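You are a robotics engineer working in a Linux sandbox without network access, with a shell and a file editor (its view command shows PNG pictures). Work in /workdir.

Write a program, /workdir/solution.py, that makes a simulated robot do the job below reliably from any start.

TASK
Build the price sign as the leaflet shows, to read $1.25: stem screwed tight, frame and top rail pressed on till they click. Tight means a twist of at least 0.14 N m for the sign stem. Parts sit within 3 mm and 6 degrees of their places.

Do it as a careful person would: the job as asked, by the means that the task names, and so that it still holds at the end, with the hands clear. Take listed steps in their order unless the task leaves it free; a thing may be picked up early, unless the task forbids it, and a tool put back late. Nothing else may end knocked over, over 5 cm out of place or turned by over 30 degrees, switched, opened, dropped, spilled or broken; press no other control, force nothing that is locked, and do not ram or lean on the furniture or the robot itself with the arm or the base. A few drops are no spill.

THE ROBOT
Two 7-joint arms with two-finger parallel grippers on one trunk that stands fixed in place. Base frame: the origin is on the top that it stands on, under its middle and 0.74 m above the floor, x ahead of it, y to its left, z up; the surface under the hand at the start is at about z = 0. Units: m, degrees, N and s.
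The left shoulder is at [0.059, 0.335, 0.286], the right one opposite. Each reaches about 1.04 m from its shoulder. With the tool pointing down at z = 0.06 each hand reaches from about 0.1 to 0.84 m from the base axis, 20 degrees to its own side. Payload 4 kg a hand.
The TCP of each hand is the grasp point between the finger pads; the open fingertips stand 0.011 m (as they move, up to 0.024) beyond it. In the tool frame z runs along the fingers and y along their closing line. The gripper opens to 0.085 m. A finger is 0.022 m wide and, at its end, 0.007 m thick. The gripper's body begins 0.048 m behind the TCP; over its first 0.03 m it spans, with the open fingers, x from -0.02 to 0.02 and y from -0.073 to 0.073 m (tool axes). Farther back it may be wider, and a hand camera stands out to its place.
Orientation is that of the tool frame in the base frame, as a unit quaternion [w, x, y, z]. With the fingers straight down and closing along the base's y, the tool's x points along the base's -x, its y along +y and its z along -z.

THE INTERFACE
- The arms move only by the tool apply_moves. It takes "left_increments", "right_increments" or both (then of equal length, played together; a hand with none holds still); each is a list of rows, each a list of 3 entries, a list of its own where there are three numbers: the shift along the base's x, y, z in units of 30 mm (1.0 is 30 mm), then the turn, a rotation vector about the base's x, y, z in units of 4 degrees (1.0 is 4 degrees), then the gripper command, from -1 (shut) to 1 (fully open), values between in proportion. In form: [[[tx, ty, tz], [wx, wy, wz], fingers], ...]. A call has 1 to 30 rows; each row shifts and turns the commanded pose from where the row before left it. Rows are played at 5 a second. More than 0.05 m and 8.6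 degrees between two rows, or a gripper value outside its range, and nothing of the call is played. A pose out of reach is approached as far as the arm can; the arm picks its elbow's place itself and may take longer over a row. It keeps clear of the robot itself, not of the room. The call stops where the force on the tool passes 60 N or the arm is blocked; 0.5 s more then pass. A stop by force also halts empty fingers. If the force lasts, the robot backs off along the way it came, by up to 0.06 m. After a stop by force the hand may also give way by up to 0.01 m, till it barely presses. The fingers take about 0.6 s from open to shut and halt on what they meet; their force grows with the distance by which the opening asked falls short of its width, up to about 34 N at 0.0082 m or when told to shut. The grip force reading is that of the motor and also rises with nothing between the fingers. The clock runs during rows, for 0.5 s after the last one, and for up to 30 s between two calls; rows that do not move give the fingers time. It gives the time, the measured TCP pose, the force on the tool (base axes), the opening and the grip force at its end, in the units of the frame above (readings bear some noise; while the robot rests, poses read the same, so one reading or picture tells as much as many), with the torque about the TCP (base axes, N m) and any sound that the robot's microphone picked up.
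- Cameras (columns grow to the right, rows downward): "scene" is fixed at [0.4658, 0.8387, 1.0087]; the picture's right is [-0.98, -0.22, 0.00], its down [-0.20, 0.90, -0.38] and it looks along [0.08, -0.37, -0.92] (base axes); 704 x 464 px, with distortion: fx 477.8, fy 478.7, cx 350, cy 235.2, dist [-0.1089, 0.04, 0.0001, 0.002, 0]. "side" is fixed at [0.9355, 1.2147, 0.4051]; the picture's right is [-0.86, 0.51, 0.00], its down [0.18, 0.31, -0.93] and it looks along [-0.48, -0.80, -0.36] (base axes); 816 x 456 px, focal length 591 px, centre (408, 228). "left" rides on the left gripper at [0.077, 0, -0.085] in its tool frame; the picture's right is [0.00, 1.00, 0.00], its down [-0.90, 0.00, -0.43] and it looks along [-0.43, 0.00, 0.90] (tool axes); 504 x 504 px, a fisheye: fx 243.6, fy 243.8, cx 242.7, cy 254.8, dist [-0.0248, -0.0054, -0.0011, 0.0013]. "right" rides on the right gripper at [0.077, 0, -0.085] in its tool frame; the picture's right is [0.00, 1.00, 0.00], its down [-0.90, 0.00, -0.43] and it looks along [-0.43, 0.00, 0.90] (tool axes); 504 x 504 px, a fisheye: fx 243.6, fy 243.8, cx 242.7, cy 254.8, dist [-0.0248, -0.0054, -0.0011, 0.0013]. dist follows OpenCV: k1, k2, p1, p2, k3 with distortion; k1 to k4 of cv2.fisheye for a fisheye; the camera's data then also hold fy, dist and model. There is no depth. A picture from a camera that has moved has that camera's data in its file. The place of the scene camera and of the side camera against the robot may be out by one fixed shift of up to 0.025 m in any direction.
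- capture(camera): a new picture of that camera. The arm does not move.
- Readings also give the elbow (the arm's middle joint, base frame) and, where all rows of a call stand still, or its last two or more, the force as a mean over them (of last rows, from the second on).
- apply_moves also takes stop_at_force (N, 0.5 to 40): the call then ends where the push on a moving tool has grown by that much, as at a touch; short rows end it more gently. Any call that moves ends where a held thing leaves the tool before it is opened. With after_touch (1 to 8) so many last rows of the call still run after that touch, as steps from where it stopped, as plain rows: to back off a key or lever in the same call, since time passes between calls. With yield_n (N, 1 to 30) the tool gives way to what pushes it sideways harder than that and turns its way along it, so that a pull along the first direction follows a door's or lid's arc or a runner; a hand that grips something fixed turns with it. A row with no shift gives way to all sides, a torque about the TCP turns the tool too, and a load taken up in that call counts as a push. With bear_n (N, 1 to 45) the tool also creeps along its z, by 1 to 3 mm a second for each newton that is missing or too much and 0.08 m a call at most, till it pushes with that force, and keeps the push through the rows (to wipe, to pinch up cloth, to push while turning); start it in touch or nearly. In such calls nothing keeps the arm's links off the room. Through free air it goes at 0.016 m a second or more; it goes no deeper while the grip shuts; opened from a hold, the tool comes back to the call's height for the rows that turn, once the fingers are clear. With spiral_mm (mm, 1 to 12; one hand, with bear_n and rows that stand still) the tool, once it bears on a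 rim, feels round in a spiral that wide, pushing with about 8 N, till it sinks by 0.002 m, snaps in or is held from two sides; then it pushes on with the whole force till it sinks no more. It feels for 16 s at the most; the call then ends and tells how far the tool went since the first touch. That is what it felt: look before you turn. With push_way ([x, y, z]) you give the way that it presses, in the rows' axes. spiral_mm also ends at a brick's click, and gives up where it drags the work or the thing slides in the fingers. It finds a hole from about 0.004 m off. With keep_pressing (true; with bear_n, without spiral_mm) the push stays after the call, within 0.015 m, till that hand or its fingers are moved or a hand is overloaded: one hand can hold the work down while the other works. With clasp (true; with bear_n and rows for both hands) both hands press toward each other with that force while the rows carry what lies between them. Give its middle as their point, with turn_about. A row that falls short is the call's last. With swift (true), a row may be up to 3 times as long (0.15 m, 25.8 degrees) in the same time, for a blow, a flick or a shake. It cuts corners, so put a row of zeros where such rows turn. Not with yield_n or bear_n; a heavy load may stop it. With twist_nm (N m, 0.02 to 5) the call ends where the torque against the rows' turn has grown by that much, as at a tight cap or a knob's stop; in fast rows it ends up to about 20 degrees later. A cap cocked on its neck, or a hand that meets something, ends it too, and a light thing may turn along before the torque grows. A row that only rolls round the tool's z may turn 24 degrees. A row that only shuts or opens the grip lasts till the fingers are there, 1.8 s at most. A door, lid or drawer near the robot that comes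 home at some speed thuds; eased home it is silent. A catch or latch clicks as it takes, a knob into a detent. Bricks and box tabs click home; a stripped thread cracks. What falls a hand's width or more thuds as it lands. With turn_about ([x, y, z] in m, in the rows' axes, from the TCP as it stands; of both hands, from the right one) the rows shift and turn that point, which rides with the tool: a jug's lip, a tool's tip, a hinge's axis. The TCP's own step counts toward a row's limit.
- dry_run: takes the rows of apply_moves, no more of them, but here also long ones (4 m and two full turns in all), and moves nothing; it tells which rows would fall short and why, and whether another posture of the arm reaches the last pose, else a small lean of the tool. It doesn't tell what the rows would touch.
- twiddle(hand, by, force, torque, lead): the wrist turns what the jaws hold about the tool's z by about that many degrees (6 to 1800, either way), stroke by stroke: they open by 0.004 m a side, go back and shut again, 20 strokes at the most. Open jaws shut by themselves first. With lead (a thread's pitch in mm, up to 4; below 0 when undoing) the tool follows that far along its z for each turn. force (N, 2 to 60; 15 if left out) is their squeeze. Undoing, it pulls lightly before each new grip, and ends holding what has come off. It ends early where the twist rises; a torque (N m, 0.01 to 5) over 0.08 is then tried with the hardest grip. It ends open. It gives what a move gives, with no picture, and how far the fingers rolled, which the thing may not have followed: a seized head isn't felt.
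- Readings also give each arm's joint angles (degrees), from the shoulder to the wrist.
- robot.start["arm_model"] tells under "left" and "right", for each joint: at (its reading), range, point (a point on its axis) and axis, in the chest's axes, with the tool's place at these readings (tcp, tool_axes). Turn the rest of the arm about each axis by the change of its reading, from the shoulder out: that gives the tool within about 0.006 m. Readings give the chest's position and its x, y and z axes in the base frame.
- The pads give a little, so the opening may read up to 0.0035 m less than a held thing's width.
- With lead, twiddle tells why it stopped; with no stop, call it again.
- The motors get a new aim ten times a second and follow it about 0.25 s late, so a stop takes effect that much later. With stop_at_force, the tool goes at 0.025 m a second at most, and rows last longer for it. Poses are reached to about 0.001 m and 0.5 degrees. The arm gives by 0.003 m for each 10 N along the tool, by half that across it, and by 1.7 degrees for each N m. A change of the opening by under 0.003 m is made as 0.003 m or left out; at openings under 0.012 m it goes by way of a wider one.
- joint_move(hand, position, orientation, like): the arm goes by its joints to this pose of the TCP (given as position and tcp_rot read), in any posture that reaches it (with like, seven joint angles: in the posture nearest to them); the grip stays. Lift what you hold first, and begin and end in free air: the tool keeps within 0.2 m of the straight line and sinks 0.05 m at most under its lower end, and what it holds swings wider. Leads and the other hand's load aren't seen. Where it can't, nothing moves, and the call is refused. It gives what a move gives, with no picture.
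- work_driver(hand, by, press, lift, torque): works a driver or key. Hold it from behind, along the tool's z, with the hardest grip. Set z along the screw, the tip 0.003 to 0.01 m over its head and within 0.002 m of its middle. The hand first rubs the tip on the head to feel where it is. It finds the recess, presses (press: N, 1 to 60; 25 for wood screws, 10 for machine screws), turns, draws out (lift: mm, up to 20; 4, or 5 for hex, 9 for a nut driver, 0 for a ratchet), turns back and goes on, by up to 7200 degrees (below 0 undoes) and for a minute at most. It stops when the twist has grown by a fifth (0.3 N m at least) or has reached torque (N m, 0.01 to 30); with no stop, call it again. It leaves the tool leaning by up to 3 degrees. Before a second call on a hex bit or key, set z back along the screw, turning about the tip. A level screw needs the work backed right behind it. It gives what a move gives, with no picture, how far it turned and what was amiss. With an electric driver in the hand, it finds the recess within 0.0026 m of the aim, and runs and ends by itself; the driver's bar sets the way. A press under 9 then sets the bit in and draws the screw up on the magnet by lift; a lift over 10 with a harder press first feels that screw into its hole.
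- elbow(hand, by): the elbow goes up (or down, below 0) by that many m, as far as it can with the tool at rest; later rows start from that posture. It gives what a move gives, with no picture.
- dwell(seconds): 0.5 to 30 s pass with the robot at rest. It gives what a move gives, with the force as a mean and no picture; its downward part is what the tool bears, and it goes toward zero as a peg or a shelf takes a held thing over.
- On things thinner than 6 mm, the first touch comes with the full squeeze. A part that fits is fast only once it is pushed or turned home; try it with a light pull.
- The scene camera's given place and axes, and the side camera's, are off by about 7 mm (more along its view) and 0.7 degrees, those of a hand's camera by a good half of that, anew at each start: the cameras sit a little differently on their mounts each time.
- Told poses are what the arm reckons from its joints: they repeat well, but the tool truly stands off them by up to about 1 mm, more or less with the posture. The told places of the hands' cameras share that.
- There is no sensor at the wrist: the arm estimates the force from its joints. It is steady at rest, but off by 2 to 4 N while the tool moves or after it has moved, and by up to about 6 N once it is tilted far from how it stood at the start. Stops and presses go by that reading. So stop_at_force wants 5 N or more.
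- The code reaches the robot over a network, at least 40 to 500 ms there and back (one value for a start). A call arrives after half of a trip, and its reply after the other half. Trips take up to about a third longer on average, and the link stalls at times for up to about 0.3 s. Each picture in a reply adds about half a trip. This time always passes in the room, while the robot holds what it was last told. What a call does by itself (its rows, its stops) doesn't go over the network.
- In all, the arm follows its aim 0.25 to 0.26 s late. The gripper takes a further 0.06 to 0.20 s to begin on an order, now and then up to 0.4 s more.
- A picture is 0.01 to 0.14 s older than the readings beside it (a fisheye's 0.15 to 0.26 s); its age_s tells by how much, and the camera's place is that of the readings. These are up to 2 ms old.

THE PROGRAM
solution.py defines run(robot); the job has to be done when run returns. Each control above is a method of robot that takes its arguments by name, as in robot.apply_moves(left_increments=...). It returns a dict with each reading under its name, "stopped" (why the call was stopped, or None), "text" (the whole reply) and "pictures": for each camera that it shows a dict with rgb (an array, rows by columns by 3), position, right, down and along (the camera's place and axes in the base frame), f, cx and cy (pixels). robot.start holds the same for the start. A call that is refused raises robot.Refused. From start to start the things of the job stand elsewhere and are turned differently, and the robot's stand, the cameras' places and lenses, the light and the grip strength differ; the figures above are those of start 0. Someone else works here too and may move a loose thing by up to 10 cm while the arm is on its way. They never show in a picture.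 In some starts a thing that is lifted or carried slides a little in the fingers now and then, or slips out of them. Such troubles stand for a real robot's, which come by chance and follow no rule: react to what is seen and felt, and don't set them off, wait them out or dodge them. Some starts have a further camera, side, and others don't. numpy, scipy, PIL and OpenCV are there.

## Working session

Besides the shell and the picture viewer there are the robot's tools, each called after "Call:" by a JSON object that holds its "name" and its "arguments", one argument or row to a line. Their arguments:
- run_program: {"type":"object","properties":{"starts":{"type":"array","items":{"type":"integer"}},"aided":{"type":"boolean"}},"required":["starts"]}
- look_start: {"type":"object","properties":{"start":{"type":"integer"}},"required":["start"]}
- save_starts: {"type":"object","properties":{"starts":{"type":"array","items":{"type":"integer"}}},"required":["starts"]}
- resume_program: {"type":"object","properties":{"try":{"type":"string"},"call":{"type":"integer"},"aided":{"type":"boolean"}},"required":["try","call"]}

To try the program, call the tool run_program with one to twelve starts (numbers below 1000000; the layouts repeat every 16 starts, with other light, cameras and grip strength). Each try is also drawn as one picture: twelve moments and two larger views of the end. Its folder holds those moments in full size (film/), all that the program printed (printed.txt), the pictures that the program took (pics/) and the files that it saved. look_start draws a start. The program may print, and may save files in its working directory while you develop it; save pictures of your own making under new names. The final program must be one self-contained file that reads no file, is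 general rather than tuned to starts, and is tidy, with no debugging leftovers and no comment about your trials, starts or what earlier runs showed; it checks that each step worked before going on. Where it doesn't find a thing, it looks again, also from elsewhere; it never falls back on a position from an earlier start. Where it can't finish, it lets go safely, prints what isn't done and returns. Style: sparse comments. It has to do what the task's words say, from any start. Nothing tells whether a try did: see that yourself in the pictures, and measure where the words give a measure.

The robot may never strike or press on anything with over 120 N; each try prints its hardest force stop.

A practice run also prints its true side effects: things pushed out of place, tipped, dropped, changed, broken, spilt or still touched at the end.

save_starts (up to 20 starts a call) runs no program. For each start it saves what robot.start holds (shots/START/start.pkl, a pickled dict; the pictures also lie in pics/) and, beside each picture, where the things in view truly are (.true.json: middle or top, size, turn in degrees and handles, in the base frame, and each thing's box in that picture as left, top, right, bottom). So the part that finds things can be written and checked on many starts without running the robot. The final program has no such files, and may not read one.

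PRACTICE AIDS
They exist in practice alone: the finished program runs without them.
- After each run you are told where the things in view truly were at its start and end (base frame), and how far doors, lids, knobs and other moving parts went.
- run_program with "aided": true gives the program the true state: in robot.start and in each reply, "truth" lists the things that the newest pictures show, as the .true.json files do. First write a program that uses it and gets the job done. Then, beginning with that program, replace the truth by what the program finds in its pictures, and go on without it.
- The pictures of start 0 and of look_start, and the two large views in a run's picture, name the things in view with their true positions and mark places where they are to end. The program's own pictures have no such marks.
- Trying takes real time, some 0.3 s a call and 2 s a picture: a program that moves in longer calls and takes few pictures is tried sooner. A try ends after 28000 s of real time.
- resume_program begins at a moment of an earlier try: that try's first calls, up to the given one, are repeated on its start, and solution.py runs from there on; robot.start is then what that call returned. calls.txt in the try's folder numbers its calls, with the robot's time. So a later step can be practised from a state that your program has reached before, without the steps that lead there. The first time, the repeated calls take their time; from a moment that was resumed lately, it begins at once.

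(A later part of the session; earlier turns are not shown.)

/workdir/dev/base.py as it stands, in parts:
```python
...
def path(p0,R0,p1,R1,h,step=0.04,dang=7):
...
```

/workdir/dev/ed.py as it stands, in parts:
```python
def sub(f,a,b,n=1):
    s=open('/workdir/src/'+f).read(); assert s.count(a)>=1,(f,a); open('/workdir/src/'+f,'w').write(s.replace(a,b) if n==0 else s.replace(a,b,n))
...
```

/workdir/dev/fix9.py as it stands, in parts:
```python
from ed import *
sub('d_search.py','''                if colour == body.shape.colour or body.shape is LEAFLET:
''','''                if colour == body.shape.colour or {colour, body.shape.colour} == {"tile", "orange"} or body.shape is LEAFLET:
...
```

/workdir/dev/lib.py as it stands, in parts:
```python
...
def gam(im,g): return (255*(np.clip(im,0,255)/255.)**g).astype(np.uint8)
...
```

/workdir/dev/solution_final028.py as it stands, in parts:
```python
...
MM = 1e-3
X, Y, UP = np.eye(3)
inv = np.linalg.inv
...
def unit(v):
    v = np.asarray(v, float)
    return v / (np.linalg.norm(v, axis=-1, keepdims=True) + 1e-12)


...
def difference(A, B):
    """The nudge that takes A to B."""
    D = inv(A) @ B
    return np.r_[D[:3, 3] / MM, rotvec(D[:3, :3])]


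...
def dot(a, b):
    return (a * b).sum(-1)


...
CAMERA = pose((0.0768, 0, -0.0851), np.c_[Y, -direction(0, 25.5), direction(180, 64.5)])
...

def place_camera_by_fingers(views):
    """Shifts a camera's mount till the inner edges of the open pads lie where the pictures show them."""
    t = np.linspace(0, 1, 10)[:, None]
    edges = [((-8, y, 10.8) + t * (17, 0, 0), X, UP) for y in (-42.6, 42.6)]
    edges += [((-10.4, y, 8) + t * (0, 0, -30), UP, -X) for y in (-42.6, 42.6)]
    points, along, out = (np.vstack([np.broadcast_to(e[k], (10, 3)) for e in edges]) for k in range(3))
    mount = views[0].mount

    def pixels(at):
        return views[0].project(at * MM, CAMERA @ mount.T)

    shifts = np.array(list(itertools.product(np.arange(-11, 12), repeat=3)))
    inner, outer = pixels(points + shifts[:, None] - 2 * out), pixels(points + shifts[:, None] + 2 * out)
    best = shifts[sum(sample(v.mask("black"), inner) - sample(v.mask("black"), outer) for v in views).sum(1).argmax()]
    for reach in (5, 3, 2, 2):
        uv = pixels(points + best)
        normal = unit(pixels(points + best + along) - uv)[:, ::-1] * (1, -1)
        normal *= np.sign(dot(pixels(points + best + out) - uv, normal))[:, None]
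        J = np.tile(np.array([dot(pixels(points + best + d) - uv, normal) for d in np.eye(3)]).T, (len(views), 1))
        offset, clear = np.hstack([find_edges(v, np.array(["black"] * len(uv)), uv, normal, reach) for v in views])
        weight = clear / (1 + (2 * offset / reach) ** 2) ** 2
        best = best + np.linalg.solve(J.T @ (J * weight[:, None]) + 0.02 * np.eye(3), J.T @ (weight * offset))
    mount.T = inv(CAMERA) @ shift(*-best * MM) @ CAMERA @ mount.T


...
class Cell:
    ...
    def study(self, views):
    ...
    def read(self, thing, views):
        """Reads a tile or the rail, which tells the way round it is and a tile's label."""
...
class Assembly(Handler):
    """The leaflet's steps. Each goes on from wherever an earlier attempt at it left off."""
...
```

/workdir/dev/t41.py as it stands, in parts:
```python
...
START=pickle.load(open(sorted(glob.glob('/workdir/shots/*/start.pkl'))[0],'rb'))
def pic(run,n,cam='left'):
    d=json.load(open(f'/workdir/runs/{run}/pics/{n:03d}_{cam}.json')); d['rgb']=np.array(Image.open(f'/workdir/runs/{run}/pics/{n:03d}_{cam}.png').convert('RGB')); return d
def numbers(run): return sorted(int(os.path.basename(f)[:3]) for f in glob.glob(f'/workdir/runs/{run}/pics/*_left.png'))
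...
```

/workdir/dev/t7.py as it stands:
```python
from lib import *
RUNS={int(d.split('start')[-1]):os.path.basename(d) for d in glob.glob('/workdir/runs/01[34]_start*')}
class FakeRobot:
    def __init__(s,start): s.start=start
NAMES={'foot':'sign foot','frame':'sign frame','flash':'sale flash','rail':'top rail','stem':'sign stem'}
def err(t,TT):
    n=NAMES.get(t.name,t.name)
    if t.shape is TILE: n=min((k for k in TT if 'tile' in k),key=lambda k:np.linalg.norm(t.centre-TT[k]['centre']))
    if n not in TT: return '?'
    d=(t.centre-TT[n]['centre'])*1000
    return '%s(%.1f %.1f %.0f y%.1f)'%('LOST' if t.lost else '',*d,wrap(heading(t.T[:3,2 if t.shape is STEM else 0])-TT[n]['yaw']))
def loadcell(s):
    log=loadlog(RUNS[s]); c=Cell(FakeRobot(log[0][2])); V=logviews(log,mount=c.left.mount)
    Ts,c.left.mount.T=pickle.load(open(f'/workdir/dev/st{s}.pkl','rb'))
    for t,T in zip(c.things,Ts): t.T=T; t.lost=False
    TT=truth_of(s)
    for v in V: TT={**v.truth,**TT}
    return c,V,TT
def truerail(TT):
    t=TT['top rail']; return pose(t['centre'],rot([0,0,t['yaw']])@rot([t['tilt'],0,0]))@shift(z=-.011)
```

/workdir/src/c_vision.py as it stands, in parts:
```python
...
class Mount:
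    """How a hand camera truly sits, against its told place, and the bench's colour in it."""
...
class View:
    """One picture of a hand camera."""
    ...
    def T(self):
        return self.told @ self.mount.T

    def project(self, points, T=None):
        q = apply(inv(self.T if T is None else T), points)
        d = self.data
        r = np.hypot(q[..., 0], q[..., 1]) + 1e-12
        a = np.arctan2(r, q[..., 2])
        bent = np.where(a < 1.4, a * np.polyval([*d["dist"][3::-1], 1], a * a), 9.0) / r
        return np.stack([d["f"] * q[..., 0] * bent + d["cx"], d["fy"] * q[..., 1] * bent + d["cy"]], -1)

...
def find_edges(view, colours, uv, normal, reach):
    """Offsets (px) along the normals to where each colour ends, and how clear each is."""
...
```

View /tmp/a.png

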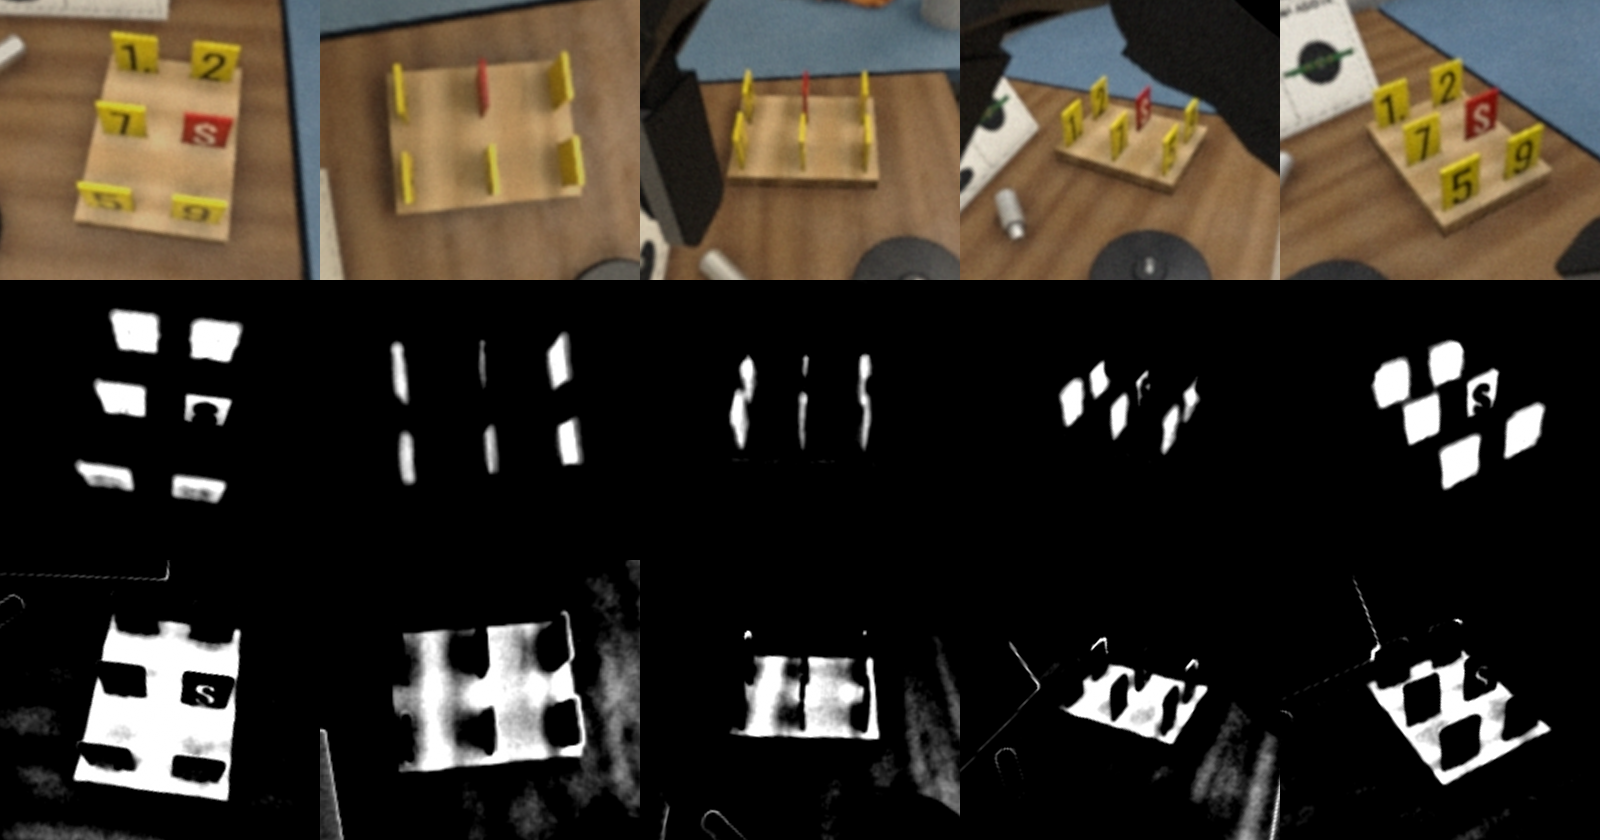

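```bash
cd /workdir/dev; cat > t51.py <<'EOF'
from t41 import *
def mt(m): return np.round(difference(np.eye(4), CAMERA@m.T@inv(CAMERA)),2), np.round(difference(np.eye(4),m.T),2)
for d in sorted(glob.glob('/workdir/runs/031_start*')):
    run=os.path.basename(d); j=Assembly(FakeRobot(START)); L=[]; lib.note=lambda w,t,*v: L.append((t.name,round(v[0],2))) if w=='located' else None
    V=[View(pic(run,k),.085,j.left.mount) for k in numbers(run)[1:6]]; place_camera_by_fingers(V)
    a=mt(j.left.mount)[1]
    j.study(V); print(run,a,mt(j.left.mount)[1],[l[1] for l in L],flush=True)
EOF
OMP_NUM_THREADS=1 python t51.py; cat ../runs/031_start602/pics/009_left.json; cat ../runs/031_start601/pics/009_left.json;  grep -n "CAMERA =" -A3 ../src/*.py
```

```text
031_start600 [-1.68  0.97 -3.08 -0.    0.   -0.  ] [-1.48  0.17 -2.82 -0.43  0.01  0.27] [np.float64(1.18), np.float64(1.55), np.float64(1.32), np.float64(1.09), np.float64(1.46), np.float64(1.19)]
031_start601 [ 2.12  3.44 -1.1  -0.    0.   -0.  ] [ 2.26  3.43 -1.1   0.   -0.09 -0.08] [np.float64(1.24), np.float64(1.73), np.float64(1.49), np.float64(1.29), np.float64(1.36), np.float64(1.21)]
031_start602 [  4.81 -10.84  -1.16  -0.     0.    -0.  ] [  2.84 -10.14  12.55  -2.08  -1.23   0.04] [np.float64(0.9), np.float64(0.88), np.float64(0.87), np.float64(0.47), np.float64(1.0), np.float64(0.88)]
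031_start603 [ 2.14  4.15 13.75 -0.    0.   -0.  ] [ 1.48  4.15 13.73 -0.02  0.35  0.03] [np.float64(0.95), np.float64(1.61), np.float64(1.35), np.float64(1.12), np.float64(1.39), np.float64(1.16)]
031_start604 [ 0.13  0.45  3.65 -0.    0.   -0.  ] [-0.49  0.5   3.62  0.03  0.37  0.2 ] [np.float64(1.02), np.float64(1.6), np.float64(1.47), np.float64(1.18), np.float64(1.45), np.float64(1.19)]
031_start605 [ 1.24  0.23  2.11 -0.    0.   -0.  ] [ 1.22  0.17  2.12 -0.04  0.04  0.08] [np.float64(1.18), np.float64(1.73), np.float64(1.53), np.float64(1.36), np.float64(1.36), np.float64(1.23)]
031_start606 [-3.55 -0.5   6.56 -0.    0.   -0.  ] [-3.2  -0.72  6.63 -0.08  0.03  0.51] [np.float64(1.17), np.float64(1.56), np.float64(1.42), np.float64(1.27), np.float64(1.52), np.float64(1.06)]
031_start607 [ 4.46  0.17 -2.4  -0.    0.   -0.  ] [ 3.83 -0.28 -2.29 -0.27  0.31  0.1 ] [np.float64(1.17), np.float64(1.53), np.float64(1.24), np.float64(1.02), np.float64(1.26), np.float64(1.11)]
031_start608 [-1.42 -2.66  9.88 -0.    0.   -0.  ] [ 0.22 -3.11 10.02 -0.28 -0.36  1.07] [np.float64(0.78), np.float64(1.31), np.float64(1.1), np.float64(0.85), np.float64(1.35), np.float64(1.29)]
031_start609 [ 1.84  1.19 -4.58 -0.    0.   -0.  ] [ 2.04  0.33 -4.29 -0.47  0.02  0.32] [np.float64(1.21), np.float64(1.56), np.float64(1.47), np.float64(1.17), np.float64(1.42), np.float64(1.03)]
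{"position": [0.2885, 0.458, 0.4001], "right": [0.4094, 0.9103, 0.0609], "down": [0.6712, -0.3458, 0.6556], "along": [0.6179, -0.2275, -0.7527], "f": 243.6, "cx": 242.7, "cy": 254.8, "fy": 243.8, "dist": [-0.0248, -0.0054, -0.0011, 0.0013], "model": "fisheye", "age_s": 0.218}{"position": [0.2873, 0.4587, 0.3996], "right": [0.4143, 0.9078, 0.0653], "down": [0.6706, -0.3529, 0.6526], "along": [0.6154, -0.2265, -0.755], "f": 243.6, "cx": 242.7, "cy": 254.8, "fy": 243.8, "dist": [-0.0248, -0.0054, -0.0011, 0.0013], "model": "fisheye", "age_s": 0.21}../src/b_parts.py:5:CAMERA = pose((0.0768, 0, -0.0851), np.c_[Y, -direction(0, 25.5), direction(180, 64.5)])
../src/b_parts.py-6-
../src/b_parts.py-7-
../src/b_parts.py-8-def fingertip(width):
```

```bash
cd /workdir/dev; cat > t52.py <<'EOF'
from t41 import *
def draw(run,mount=None):
    m=mount or Mount()
    V=[View(pic(run,k),.085,m) for k in numbers(run)[1:6]]
    if mount is None: place_camera_by_fingers(V)
    t = np.linspace(0, 1, 10)[:, None]
    edges = [(-8, y, 10.8) + t * (17, 0, 0) for y in (-42.6, 42.6)]+[(-10.4, y, 8) + t * (0, 0, -30) for y in (-42.6, 42.6)]
    P=np.vstack(edges); out=[]
    for v in V[1],V[4]:
        im=cv2.resize(gam(v.rgb,.6)[...,::-1],None,fx=2,fy=2,interpolation=cv2.INTER_CUBIC)
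        for T,c in (CAMERA,(0,0,255)),(CAMERA@m.T,(0,255,0)):
            for p in v.project(P*MM,T): cv2.circle(im,(int(p[0]*2+.5),int(p[1]*2+.5)),1,c,-1)
        out.append(im[400:1000,100:900])
    return np.hstack(out)
if __name__=='__main__': cv2.imwrite('/tmp/a.png',np.vstack([draw('031_start602'),draw('031_start603')]))
EOF
OMP_NUM_THREADS=1 python t52.py
```

```text
(no output)
```

View /tmp/a.png

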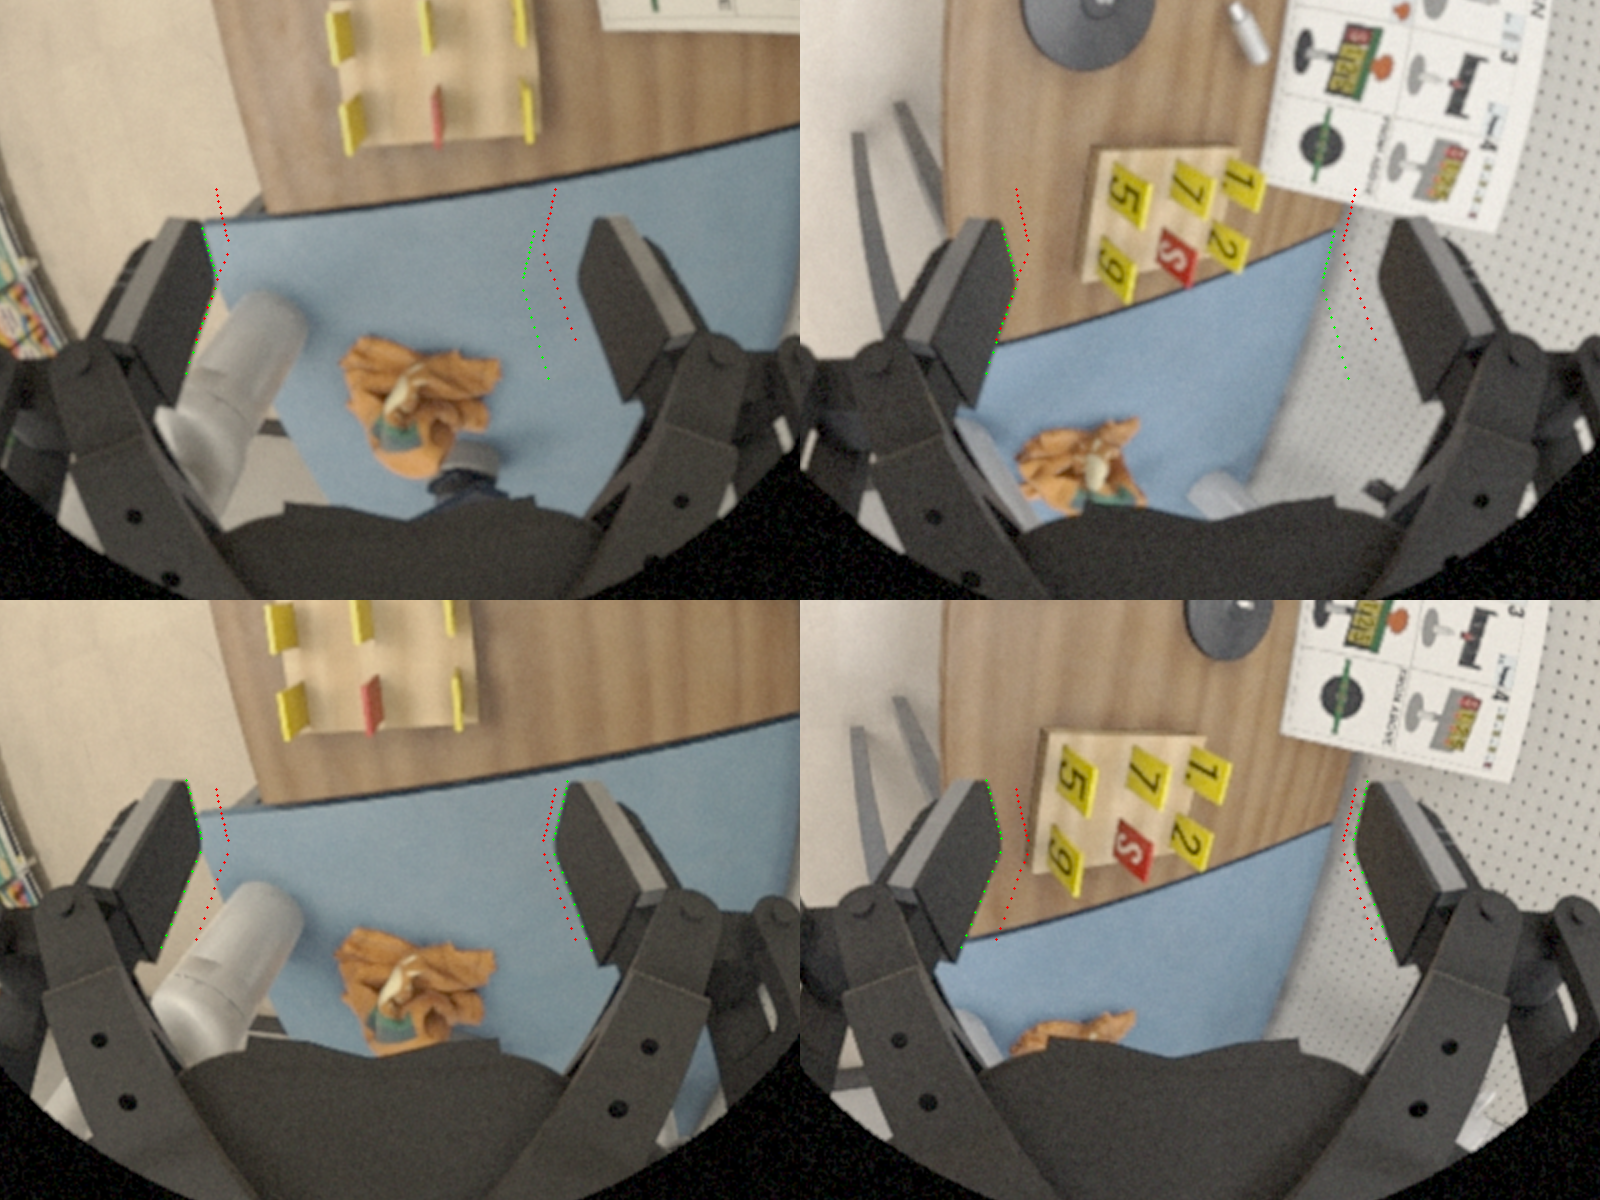

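```bash
cd /workdir; grep -n "place_camera_by_fingers\|\.mount" src/e_arm.py src/g_handling.py src/h_job.py; cat src/h_job.py; ls runs | sed 's/_start.*//' | uniq -c
```

```text
src/e_arm.py:22:        self.cell, self.name, self.mount = cell, name, Mount()
src/e_arm.py:233:        view = View(self.cell.call("capture", camera=self.name)["pictures"][self.name], self.width, self.mount)
src/h_job.py:20:            place_camera_by_fingers([View(self.robot.start["pictures"]["right"], self.right.width, self.right.mount)])


# ---------------------------------------------------------------- the job

TIGHT = 0.2
RAIL_RESTING = shift(z=1.5 * MM) @ RAIL_HOME
STEM_HOMES = [(turn(z=a) @ STEM_ON_STUD, 0) for a in range(0, 360, 15)]
RAIL_HOMES = [(RAIL_RESTING @ turn(z=a), 0) for a in (0, 180)]
FLASH_HOMES = [(FLASH_HOME @ turn(z=a), 0) for a in (0, 180)]
STEM_TURNING = [g for a in range(0, 180, 15) for g in grips(0, 24, 45, direction(a), -UP, (0, 0, 24))]
FRAME_PRESSING = FRAME_KIND.usual[:6]
RAIL_PRESSING = grips(0, 0, 0, Y, -UP, (0, 0, 22), (0, 10, -10))


class Assembly(Handler):
    """The leaflet's steps. Each goes on from wherever an earlier attempt at it left off."""

    def find_parts(self):
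        if not self.surveys:
            place_camera_by_fingers([View(self.robot.start["pictures"]["right"], self.right.width, self.right.mount)])
            self.park()
            self.survey()
        missing = [t.name for t in self.things if t.lost and t.root is t and t is not self.leaflet]
        if missing:
            raise Trouble(f"not found: {', '.join(missing)}")

    def examine(self, thing, within):
        """Looks at the sign, twice if in doubt, and makes sure that a part sits where it is thought to."""
        front = heading(-(self.frame.T if self.frame.root is self.foot else FACING)[:3, 1])
        for station in (front, 28), (front + 30, 18):
            views = self.look_at(thing, station, distance=0.2)
            self.follow(self.foot, views)
            home = thing.T
            matched = self.adjust(thing, views, (2, 0, 4, 0, 2, 0))
            (off, turned), thing.T = gap(home, thing.T), home
            if thing.shape is TILE or thing is self.rail:
                self.read(thing, views)
            upright, thing.T = thing.T[2, 2] > 0 and (thing is self.rail or gap(home, thing.T)[1] < 90), home
            if matched > 0.3 and off < within and turned < 4 and upright:
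                return
        thing.lose()
        raise Trouble(f"the {thing.name} does not sit as it should")

    def fit_stem(self):
        hand, stem = self.left, self.stem
        self.install(stem, self.foot, STEM_HOMES, rim=32 * MM, enough=3 * MM, spiral=4)
        self.examine(stem, 8 * MM)
        self.come_to(stem, self.best(stem, STEM_TURNING))
        level = hand.aim
        for _ in range(6):
            reply = hand.call("twiddle", hand=hand.name, by=720, force=15, torque=TIGHT, lead=1.25)
            note("twiddle", stem, reply["stopped"], reply.get("fingers rolled"))  #DEV
            if "twist" in (reply["stopped"] or "") and abs(reply.get("fingers rolled", 0)) < 30:
                break
        hand.opening = hand.width
        hand.call("elbow", hand=hand.name, by=0.3)
        hand.line(moved(level, -UP * 0.008))
        hand.fingers(0)
        hand.tare = hand.reading("force")[2]
        twist = hand.press(10, [hand.aim @ turn(z=2 * max(k, 0)) for k in range(-2, 11)])["left_moment"][2]
        hand.fingers(0.045)
        twist -= hand.reading("moment")[2]
        note("twist", stem, twist)  #DEV
        hand.line(moved(hand.aim, UP * HOVER))
        if twist < TIGHT:
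            raise Trouble("the stem is not tight")
        stem.T = moved(stem.T, UP * (STEM_HOME - stem.T)[2, 3])

    def frame_homes(self):
        """The frame's homes, facing about the bench's front, with a cost for the room they leave the later steps."""
        frame, rail = self.frame, Body(RAIL, self.frame.T)
        tiles = [next(t for t in self.tiles if t.label == label) for label in PRICE]
        before, homes = {thing: thing.T for thing in [frame, *tiles]}, []
        for yaw in (0, 15, -15, 30, -30):
            frame.T = pose(self.foot.T[:3, 3]) @ FACING @ turn(z=yaw) @ FRAME_HOME
            rail.T = frame.T @ RAIL_HOME
            level = [cost for g, cost in self.setting_grips(self.rail, frame, RAIL_HOMES).items() if abs(g.T[2, 2]) < 0.5]
            costs = [min(level, default=np.inf), self.direct_grip(self.flash, rail, FLASH_HOMES)[0]]
            for tile, home in zip(tiles, TILE_HOMES):
                costs.append(self.direct_grip(tile, frame, [(home, 0)])[0])
                tile.T = frame.T @ home
            note("yaw", frame, yaw, *map(float, costs))  #DEV
            homes.append((inv(self.foot.T) @ frame.T, np.minimum(costs, 9).sum() + abs(yaw) / 20))
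            for thing, T in before.items():
                thing.T = T
            if max(costs) < 3:
                break
        return homes

    def fit_frame(self):
        hand, frame = self.left, self.frame
        if frame.seat is not self.foot:
            self.install(frame, self.foot, self.frame_homes(), rim=92.3 * MM, enough=9 * MM, spiral=4)
        grip = self.best(frame, FRAME_PRESSING)
        self.come_to(frame, grip)
        hand.grip = grip
        hand.fingers(0)
        self.click(28, 42)
        frame.T = self.foot.T @ turn(z=heading((inv(self.foot.T) @ frame.T)[:3, 0])) @ FRAME_HOME
        self.release(hand)
        self.confirm(frame, grip)

    def best(self, thing, grips):
        grip = self.picking(thing, grips)[1]
        if grip is None:
            raise Trouble(f"the {thing.name} can't be got at on the sign")
        return grip

    def click(self, *forces):
        """Presses down, harder each time, till a click is heard."""
        for force in forces:
            self.left.press(force)
            note("press", self.frame, self.clicked, self.left.T[2, 3] / MM)  #DEV
            if self.clicked:
                return

    def confirm(self, thing, grip):
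        """Makes sure that a pressed part has clicked and sits level; one that hasn't clicked is to be put on anew."""
        if not self.clicked:
            thing.missed.append(grip)
            thing.lose()
            raise Trouble(f"the {thing.name} did not click")
        self.examine(thing, 2 * MM)

    def read_tiles(self):
        block = self.numeral_block
        for turned in (0, 180):
            views = self.look_at(block, (heading(-block.T[:3, 1]) + turned, 52), distance=0.26)
            self.follow(block, views)
            for tile in self.tiles:
                if not tile.label:
                    self.read(tile, views)
            labels = [t.label for t in self.tiles]
            if all(labels.count(label) == 1 for label in PRICE):
                return
            for tile in self.tiles:
                if labels.count(tile.label) > 1:
                    tile.label = None
        raise Trouble("the tiles of the price can't be told from the others")

    def fit_tile(self, label):
        tile, home = next(t for t in self.tiles if t.label == label), TILE_HOMES[PRICE.index(label)]
        homes = [(home, 0), (shift(z=28 * MM) @ home, 3)]  # from a grip that doesn't fit in, it slides the last bit
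        self.install(tile, self.frame, homes, rim=74 * MM, enough=10 * MM, post=int(home[0, 3] / 0.06))
        tile.set_in(self.frame, home)
        self.examine(tile, 3 * MM)

    def fit_rail(self):
        hand, rail = self.left, self.rail
        self.install(rail, self.frame, RAIL_HOMES, rim=108 * MM, enough=4 * MM)
        self.examine(rail, 6 * MM)
        grip = self.best(rail, RAIL_PRESSING)
        hand.fingers(0)
        hand.travel(moved(rail.T @ grip.T, UP * 0.045))
        self.follow(self.foot, [hand.look()])
        hand.line(moved(rail.T @ grip.T, UP * 0.008))
        hand.feel(moved(rail.T @ grip.T, -UP * 0.006))
        note("touch", rail, *difference(rail.T @ grip.T, hand.T))  #DEV
        self.click(20, 30, 42)
        hand.line(moved(hand.aim, UP * 0.04))
        rail.T = moved(rail.T, UP * (self.frame.T @ RAIL_HOME - rail.T)[2, 3])
        self.confirm(rail, grip)

    def fit_flash(self):
        self.install(self.flash, self.rail, FLASH_HOMES, rim=22 * MM, enough=6.5 * MM, spiral=3)
        self.examine(self.flash, 3 * MM)

    def attempt(self, step, *arguments):
        for tries in range(16):
            try:
                if tries:
                    self.recover(look=tries % 2 == 0)
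                step(*arguments)
                return True
            except Trouble as trouble:
                print(f"Trouble: {trouble}")
                note("TROUBLE", self.foot, trouble)  #DEV
        return False

    def build(self):
        """Goes through the steps. Returns those that are not done."""
        steps = {"find the parts": (self.find_parts,), "read the tiles": (self.read_tiles,),
                 "screw the stem on": (self.fit_stem,), "press the frame on": (self.fit_frame,),
                 **{f"put tile {label} in": (self.fit_tile, label) for label in PRICE},
                 "press the rail on": (self.fit_rail,), "put the flash in": (self.fit_flash,)}
        for name in list(steps):
            if not self.attempt(*steps[name]):
                break
            del steps[name]
        return list(steps)


def run(robot):
    job = Assembly(robot)
    undone = job.build()
    for hand in job.hands:
        try:
            if hand.load:
                job.put_down(hand)
            hand.travel(hand.waiting)
        except Trouble as trouble:
            print(f"Trouble: {trouble}")
    print("Not done: " + "; ".join(undone) if undone else "The sign is built.")
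      1 002
      1 003
      1 004
      1 005
      1 006
      1 007
      1 008
      1 009
      1 010
      1 011
      1 012
      2 013
      8 014
      2 015
      1 016
      1 017
      6 018
      4 019
      6 020
     10 021
     12 023
     10 024
     10 025
     12 026
     12 027
     12 028
     12 029
      8 030
     10 031
```

```bash
cd /workdir; cat src/e_arm.py
```

```text
# ---------------------------------------------------------------- the arms

UPPER_ARM, FOREARM, HAND = 0.4208, 0.3143, 0.3097
LIMBS = [Shape([lathe([(55, -40), (55, 40 + length / MM)], sides=6)]) for length in (UPPER_ARM, FOREARM)]
OPEN, HOVER = 0.085, 0.07
GIVE = 0.52 * MM  # how far the aim runs ahead of a pressing tool, per newton


class Trouble(Exception):
    """Something went wrong that another attempt may cure."""


class Hand:
    """An arm, with a place to wait at and a home where it takes up its usual joint angles.

    Its elbow is checked every `stride` rows. Its forearm rolls at most `roll` degrees the way that draws the elbow right.
    """

    def __init__(self, cell, name, waiting, home, joints, stride, roll):
        self.cell, self.name, self.mount = cell, name, Mount()
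        self.waiting, self.home = pose([waiting, home], axes(-UP, X))
        self.joints, self.stride, self.roll = joints, stride, roll
        start = cell.reply
        self.shoulder = np.add(start["chest position"], start["arm_model"][name]["point"][1])
        self.aim, self.opening, self.tare = self.T, self.width, 0.0
        self.load = self.grip = self.hold = None
        self.sure = True  # whether the load's hold is known well enough to set it in

    def reading(self, key):
        return np.array(self.cell.reply[f"{self.name}_{key}"])

    @property
    def T(self):
        return pose(self.reading("position"), Rotation.from_quat(np.roll(self.reading("tcp_rot"), -1)).as_matrix())

    @property
    def width(self):
        return float(self.reading("width"))

    def posture(self, T):
        """With the elbow up: how near the arm is to each of its limits (1 at the limit), and the last joint."""
        along = T[..., :3, 2]
        to_wrist = T[..., :3, 3] - HAND * along - self.shoulder
        span, out = np.linalg.norm(to_wrist, axis=-1, keepdims=True), unit(to_wrist)
        a = (UPPER_ARM ** 2 - FOREARM ** 2 + span ** 2) / (2 * span)
        upper = a * out + np.sqrt(np.maximum(UPPER_ARM ** 2 - a * a, 1e-4)) * unit(UP - out * out[..., 2:])
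        fore = unit(to_wrist - upper)
        hinge = unit(np.cross(fore, along))
        j5 = angle_about(unit(np.cross(upper, fore)), hinge, fore)
        j7 = angle_about(hinge, -T[..., :3, 1], along)
        back = np.maximum(0, 0.5 - dot(unit(upper), unit(out * (1, 1, 0))))
        use = [(span[..., 0] - 0.51) / 0.212, j5 / np.where(j5 > 0, self.roll, 125), (angle(fore, along) - 62) / 46,
               j7 / 165, back / 0.85]
        return np.abs(np.stack(use, -1)), j7

    def strain(self, T):
        """A cost for each pose: small for easy postures, infinite beyond the limits."""
        use = self.posture(T)[0]
        return np.where(use.max(-1) > 1, np.inf, (use ** 4).sum(-1) + 0.3 * use[..., 3] ** 2)

    def reach(self, T):
        """The strain of working at each pose, coming from behind it and leaving upward."""
        return (self.strain(T) + self.strain(T @ shift(z=-HOVER)) + self.strain(moved(T, UP * HOVER))) / 3

    def bodies(self, T):
        return [gripper(T, self.width)] + ([Body(self.load.shape, T @ self.hold)] if self.load else [])

    def limbs(self):
        joints = [self.shoulder, self.reading("elbow"), apply(self.T, -HAND * UP)]
        return [Body(shape, pose(a, axes(b - a, direction(17)))) for shape, a, b in zip(LIMBS, joints, joints[1:])]

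    def clearance(self, T):
        return min(a.clearance(b) for a in self.bodies(T) for b in self.cell.obstacles(self))

    def lowest(self, T):
        return min(body.heights[0] for body in self.bodies(T))

    def leg(self, A, B, free, floor):
        """A straight, free way from A to B that the joints can follow, or None."""
        far = np.linalg.norm((A - B)[:2, 3]) > 0.06
        for long_way in (False, True):
            steps = between(A, B, 0.028, long_way=long_way)
            use, j7 = self.posture(np.array([A, *steps]))
            if (use <= np.maximum(1.05, use[0] + 0.03)).all() and np.abs(np.diff(j7)).max() < 60:
                if not far or all(self.lowest(T) > floor for T in [A, *steps]):
                    if all(map(free, [*steps[::-4], *steps])):
                        return [*steps, B]
        return None

    def route(self, goal):
        """The shortest way to the goal by some stops; far stretches pass above the loose things where they can."""
        start = self.aim
        ends, rooms = np.array([start[:3, 3], goal[:3, 3]]), np.array([self.clearance(start), self.clearance(goal)])
        outward = direction(heading(goal[:3, 3] + start[:3, 3] - 2 * self.shoulder))
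        middles = [self.shoulder * (1, 1, 0) + 0.43 * outward + UP * h for h in (0.28, 0.38)]
        if self.load:
            middles.append(apply(BENCH, (-0.15, 0, 0.28)))

        def free(T):
            return self.clearance(T) > min(margin, *(rooms - 0.002 + 0.08 * np.linalg.norm(ends - T[:3, 3], axis=1)))

        for margin, floor in itertools.product((0.018, 0.007), (self.cell.skyline() + (0.026 if self.load else 0.012), 0.06)):
            stops = [start, goal, *[pose(p, R) for p in middles for R in (axes(-UP, outward), start[:3, :3], goal[:3, :3])]]
            for T in start, goal:
                out = unit((T[:3, 3] - self.shoulder) * (1, 1, 0))
                for A in T, T @ shift(z=-0.05), pose(T[:3, 3], rot(0.3 * swing(T[:3, 2], out)) @ T[:3, :3]):
                    stops.append(moved(A, UP * max(0.02, floor + 0.005 - self.lowest(A))))
                stops += [moved(stops[-3], by) for by in (0.05 * UP, 0.12 * UP, -0.055 * out)] + [moved(stops[-1], 0.12 * UP)]
                stops += [moved(T, 0.059 * direction(a) + UP * h) for a in range(45, 360, 90) for h in (0, 0.15) if margin < 0.01]
            lengths, legs = np.array([[np.dot(gap(A, B), (1, 0.002)) + 0.01 for B in stops] for A in stops]), {}
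            if self.load:  # a load is better carried over the bench
                lengths += [4 * max(0, apply(inv(BENCH) @ T @ self.hold, self.load.shape.centre)[1] - 0.08) for T in stops]
            while (before := dijkstra(lengths, indices=0, return_predecessors=True)[1])[1] >= 0:
                way = [1]
                while way[0]:
                    way.insert(0, before[way[0]])
                for a, b in zip(way, way[1:]):
                    if (a, b) not in legs:
                        legs[a, b] = self.leg(stops[a], stops[b], free, floor)
                    if legs[a, b] is None:
                        lengths[a, b] = np.inf
                        break
                else:
                    return [T for pair in zip(way, way[1:]) for T in legs[pair]]
        return None

    def call(self, control, **arguments):
        """Makes a call that may move this arm, and keeps track of the aim and the load."""
        reply = self.cell.call(control, **arguments)
        if reply["stopped"] or control != "apply_moves":
            self.aim = self.T
        if self.load:
            self.load.T = self.T @ self.hold
        for hand in self.cell.hands:
            if hand.load and hand.width < 0.4 * hand.grip.width:
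                thing, hand.load = hand.load, None
                if not self.cell.holder(thing):
                    thing.lose()
                    raise Trouble(f"the {thing.name} slipped out of the fingers")
        return reply

    def play(self, poses, **options):
        """Plays the poses as rows, till their end or a stop."""
        fingers = float(np.clip(2 * self.opening / OPEN - 1, -1, 1))
        for first in range(0, len(poses), 30):
            part = [self.aim, *poses[first:first + 30]]
            rows = [[((B - A)[:3, 3] / 0.03).tolist(), (rotvec(B[:3, :3] @ A[:3, :3].T) / 4).tolist(), fingers]
                    for A, B in zip(part, part[1:])]
            self.aim = part[-1]
            reply = self.call("apply_moves", **{self.name + "_increments": rows}, **options)
            if reply["stopped"]:
                break
        return reply

    def go(self, poses, gain=0.25):
        """Plays a free move and makes sure that the hand arrives. Later moves make up for `gain` of what is left."""
        poses, goal = list(poses), poses[-1]
        for _ in range(3):
            for first in range(0, len(poses), self.stride):
                self.mind_elbow()
                stopped = self.play(poses[first:first + self.stride] + [goal] * (first + self.stride >= len(poses)))["stopped"]
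                if stopped:
                    raise Trouble(f"the {self.name} arm was stopped on its way ({stopped})")
            off, turned = gap(self.T, goal)
            if abs(self.reading("joint angles")[0]) > 115:
                self.unwind()
                poses, off = self.way_to(goal), np.inf
            elif off < 0.002 and turned < 1.2:
                self.aim = nudged(self.aim, gain * difference(self.aim, self.T))
                return
            else:
                self.aim = self.T
                poses = list(between(self.aim, goal, 0.02))
        if off > 0.005 or turned > 3:
            raise Trouble(f"the {self.name} arm did not reach its aim")

    def mind_elbow(self):
        """The elbow drifts sideways on its own; it is brought back up where it comes near something."""
        limbs, to_wrist = self.limbs(), unit(apply(self.T, -HAND * UP) - self.shoulder)
        if abs(angle_about(UP, limbs[0].T[:3, 2], to_wrist)) > 12 and any(
                limb.clearance(o) < 0.03 for limb in limbs for o in [*SURROUNDINGS, *self.cell.standing()]):
            self.call("elbow", hand=self.name, by=0.3)

    def unwind(self):
        """Gives the arm its usual posture again, where the upper arm stands upright and the hand hardly swings."""
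        self.aim = self.T
        note("UNWIND " + self.name, self.cell.foot, *self.reading("joint angles"))  #DEV
        if gap(self.aim, self.home)[0] > 0.01:
            self.play(self.way_to(self.home))
        self.call("joint_move", hand=self.name, position=self.home[:3, 3].tolist(), orientation=[0, 1, 0, 0], like=self.joints)

    def way_to(self, goal):
        way = self.route(goal)
        if way is None:
            raise Trouble(f"the {self.name} arm has no free way")
        return way

    def travel(self, goal):
        self.go(self.way_to(goal))

    def line(self, goal, step=0.012, gain=0.25):
        self.go(between(self.aim, goal, step), gain)

    def feel(self, goal, force=8, slowly_to=None):
        """Moves gently toward the goal till something is touched. Returns how far short of it the tool is."""
        self.tare, way = self.reading("force")[2], unit((goal - self.aim)[:3, 3])
        poses = [self.aim] if slowly_to is None else between(self.aim, slowly_to, 0.0015)
        self.play([*poses, *between(poses[-1], goal, 0.005), goal], stop_at_force=force)
        if (self.aim - self.T)[:3, 3] @ way > 0.0015:
            self.unload()
        return (goal - self.T)[:3, 3] @ way

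    def press(self, force, poses=None, **options):
        """Bears down with that force, then takes the load off again. Returns the reply to the pressing."""
        reply = self.play([self.aim] * 6 if poses is None else poses, bear_n=force, push_way=[0, 0, -1], **options)
        if not reply["stopped"]:
            level = moved(self.aim, UP * (self.T - self.aim)[2, 3])
            self.aim = moved(level, -UP * GIVE * (self.reading("force")[2] - self.tare))
            self.play(between(self.aim, level, 0.005))
        return reply

    def unload(self):
        if gap(self.aim, self.T)[0] > 0.0015:
            self.play(between(self.aim, self.T, 0.008))

    def fingers(self, opening):
        self.opening = opening
        self.play([self.aim])

    def look(self):
        view = View(self.cell.call("capture", camera=self.name)["pictures"][self.name], self.width, self.mount)
        other = self.cell.other(self)
        view.hiders = [gripper(other.T, other.width), *self.bodies(self.T)[1:]]
        return view

    def look_from(self, target, eyes, leans=((0, 10, 0), (0, 25, 0), (0, -8, 0))):
        """Takes a picture of the target from the first of these places that the camera can get to."""
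        refusals, rolls = 0, rot(np.arange(0, 360, 15)[:, None] * UP)
        attitudes = (rolls @ rot(leans)[:, None]).reshape(-1, 3, 3)
        for eye in eyes:
            T = pose(eye, axes(target - eye, direction(17)) @ attitudes) @ shift(*-CAMERA[:3, 3])
            effort = np.linalg.norm(rotvec(self.aim[:3, :3].T @ T[:, :3, :3]), axis=1) / 400
            cost = self.strain(T) + effort + np.repeat(np.linalg.norm(np.subtract(leans, leans[0]), axis=1), len(rolls)) / 60
            k = next((k for k in np.argsort(cost)[:10] if cost[k] < np.inf and self.clearance(T[k]) > 0.025), None)
            if k is not None and refusals < 3:
                if way := self.route(T[k]):
                    self.go(way)
                    if not (self.load or self.opening) and all(
                            gripper(self.T, OPEN).clearance(o) > 0.015 for o in self.cell.obstacles(self)):
                        self.fingers(OPEN)  # shut fingers hide the middle of the picture
                    return self.look()
                refusals += 1
        return None
```

```bash
cd /workdir/dev; cp -r ../src /tmp/src_028; python - <<'EOF'
from ed import sub
sub('../src/c_vision.py','shifts = np.array(list(itertools.product(np.arange(-11, 12), repeat=3)))','shifts = np.array(list(itertools.product(np.arange(-25, 26, 1.5), repeat=3)))')
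EOF
cat ed.py; grep -n "shifts = " ../src/c_vision.py
cat > t53.py <<'EOF'
from t41 import *
import inspect as I_
new=place_camera_by_fingers
src=open('/tmp/src_028/c_vision.py').read(); exec(src[src.index('def place_camera_by_fingers'):].replace('def place_camera_by_fingers','def old'))
def quality(V):
    t = np.linspace(0, 1, 10)[:, None]
    edges = [((-8, y, 10.8) + t * (17, 0, 0), X, UP) for y in (-42.6, 42.6)]+[((-10.4, y, 8) + t * (0, 0, -30), UP, -X) for y in (-42.6, 42.6)]
    points, along, out = (np.vstack([np.broadcast_to(e[k], (10, 3)) for e in edges]) for k in range(3))
    px=lambda at: V[0].project(at*MM,CAMERA@V[0].mount.T)
    uv=px(points); normal = unit(px(points + along) - uv)[:, ::-1] * (1, -1); normal *= np.sign(dot(px(points + out) - uv, normal))[:, None]
    offset, clear = np.hstack([find_edges(v, np.array(["black"] * len(uv)), uv, normal, 2) for v in V])
    return np.mean((np.abs(offset)<.7)&(clear>.25))
if __name__=='__main__':
  R={'left':[],'right':[]}
  for d in sorted(glob.glob('/workdir/runs/02[4-9]_start*')+glob.glob('/workdir/runs/03*_start*')):
    run=os.path.basename(d); s=run
    for cam,N in ('left',numbers(run)[1:6]),('right',[0]):
        res=[]
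        for f in old,new:
            m=Mount(); V=[View(pic(run,k,cam),.085,m) for k in N]; t0=time.time(); f(V); res.append((m.T[:3,3]*1000,quality(V),time.time()-t0))
        R[cam].append(res[1][0]); df=np.linalg.norm(res[0][0]-res[1][0])
        if df>0.3 or res[1][1]<.8 or np.linalg.norm(res[1][0])>12: print(run,cam,res[0][0],'%.2f'%res[0][1],res[1][0],'%.2f %.1fs'%res[1][1:],flush=True)
  for c in R: print(c,len(R[c]),np.mean(R[c],0),np.std(R[c],0),np.abs(R[c]).max(0))
EOF
OMP_NUM_THREADS=1 python t53.py
```

```text
def sub(f,a,b,n=1):
    s=open('/workdir/src/'+f).read(); assert s.count(a)>=1,(f,a); open('/workdir/src/'+f,'w').write(s.replace(a,b) if n==0 else s.replace(a,b,n))
def cut(f,a,b,new):
    s=open('/workdir/src/'+f).read(); i=s.index(a); k=s.index(b,i+1) if b else len(s); open('/workdir/src/'+f,'w').write(s[:i]+new+s[k:])Traceback (most recent call last):
  File "<stdin>", line 2, in <module>
  File "/workdir/dev/ed.py", line 2, in sub
    s=open('/workdir/src/'+f).read(); assert s.count(a)>=1,(f,a); open('/workdir/src/'+f,'w').write(s.replace(a,b) if n==0 else s.replace(a,b,n))
                                             ^^^^^^^^^^^^^
AssertionError: ('../src/c_vision.py', 'shifts = np.array(list(itertools.product(np.arange(-11, 12), repeat=3)))')
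Traceback (most recent call last):
  File "/workdir/dev/t53.py", line 4, in <module>
    src=open('/tmp/src_028/c_vision.py').read(); exec(src[src.index('def place_camera_by_fingers'):].replace('def place_camera_by_fingers','def old'))
                                                          ~~~~~~~~~^^^^^^^^^^^^^^^^^^^^^^^^^^^^^^^
ValueError: substring not found
```

```bash
cd /workdir/dev; python - <<'EOF'
from ed import sub
sub('d_search.py','shifts = np.array(list(itertools.product(np.arange(-11, 12), repeat=3)))','shifts = np.array(list(itertools.product(np.arange(-25, 26, 1.5), repeat=3)))')
EOF
sed -i "s#/tmp/src_028/c_vision.py#/tmp/src_028/d_search.py#; s#src\[src.index('def place_camera_by_fingers'):\]#src[src.index('def place_camera_by_fingers'):src.index('def filled')]#" t53.py
OMP_NUM_THREADS=1 python t53.py
```

```text
025_start101 right [ 2.45 -6.15 -4.58] 0.68 [ 2.48 -5.97 -4.49] 0.65 0.3s
025_start103 left [ 2.27  4.25 -1.7 ] 0.82 [ 2.29  4.29 -1.79] 0.79 0.5s
026_start115 right [-0.06 -1.47  1.46] 0.70 [-0.08 -1.42  1.4 ] 0.70 0.3s
027_start305 right [ 0.15  1.58 -2.79] 0.78 [-0.02  0.89 -3.2 ] 0.68 0.4s
029_start412 right [ 1.74 -1.36  0.73] 0.70 [ 1.46 -1.44  1.62] 0.70 0.3s
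029_start413 right [11.03 -8.62 -0.07] 0.50 [ 3.42 -2.07 17.54] 0.80 0.4s
029_start423 right [-0.95 -3.01 -1.  ] 0.72 [-0.84 -2.82 -0.74] 0.62 0.4s
030_start513 right [-1.74  0.59 -3.04] 0.68 [-1.73  0.61 -3.07] 0.68 0.4s
030_start523 right [ 1.66 -0.36 14.11] 0.90 [ 1.66 -0.36 14.11] 0.90 0.3s
031_start602 left [  4.81 -10.84  -1.16] 0.56 [-2.7  -3.14 18.62] 0.93 0.5s
031_start603 left [ 2.14  4.15 13.75] 0.93 [ 2.14  4.15 13.75] 0.93 0.4s
031_start607 right [ 3.37  0.76 13.37] 0.90 [ 3.37  0.76 13.37] 0.90 0.5s
031_start608 left [-1.42 -2.66  9.88] 0.84 [-1.49 -2.81 10.15] 0.76 0.6s
left 86 [ 0.75 -0.41  0.82] [2.43 2.35 5.29] [ 6.94  5.5  18.62]
right 86 [ 0.31 -0.5   0.5 ] [2.62 2.42 5.08] [ 7.6   6.19 17.54]
```

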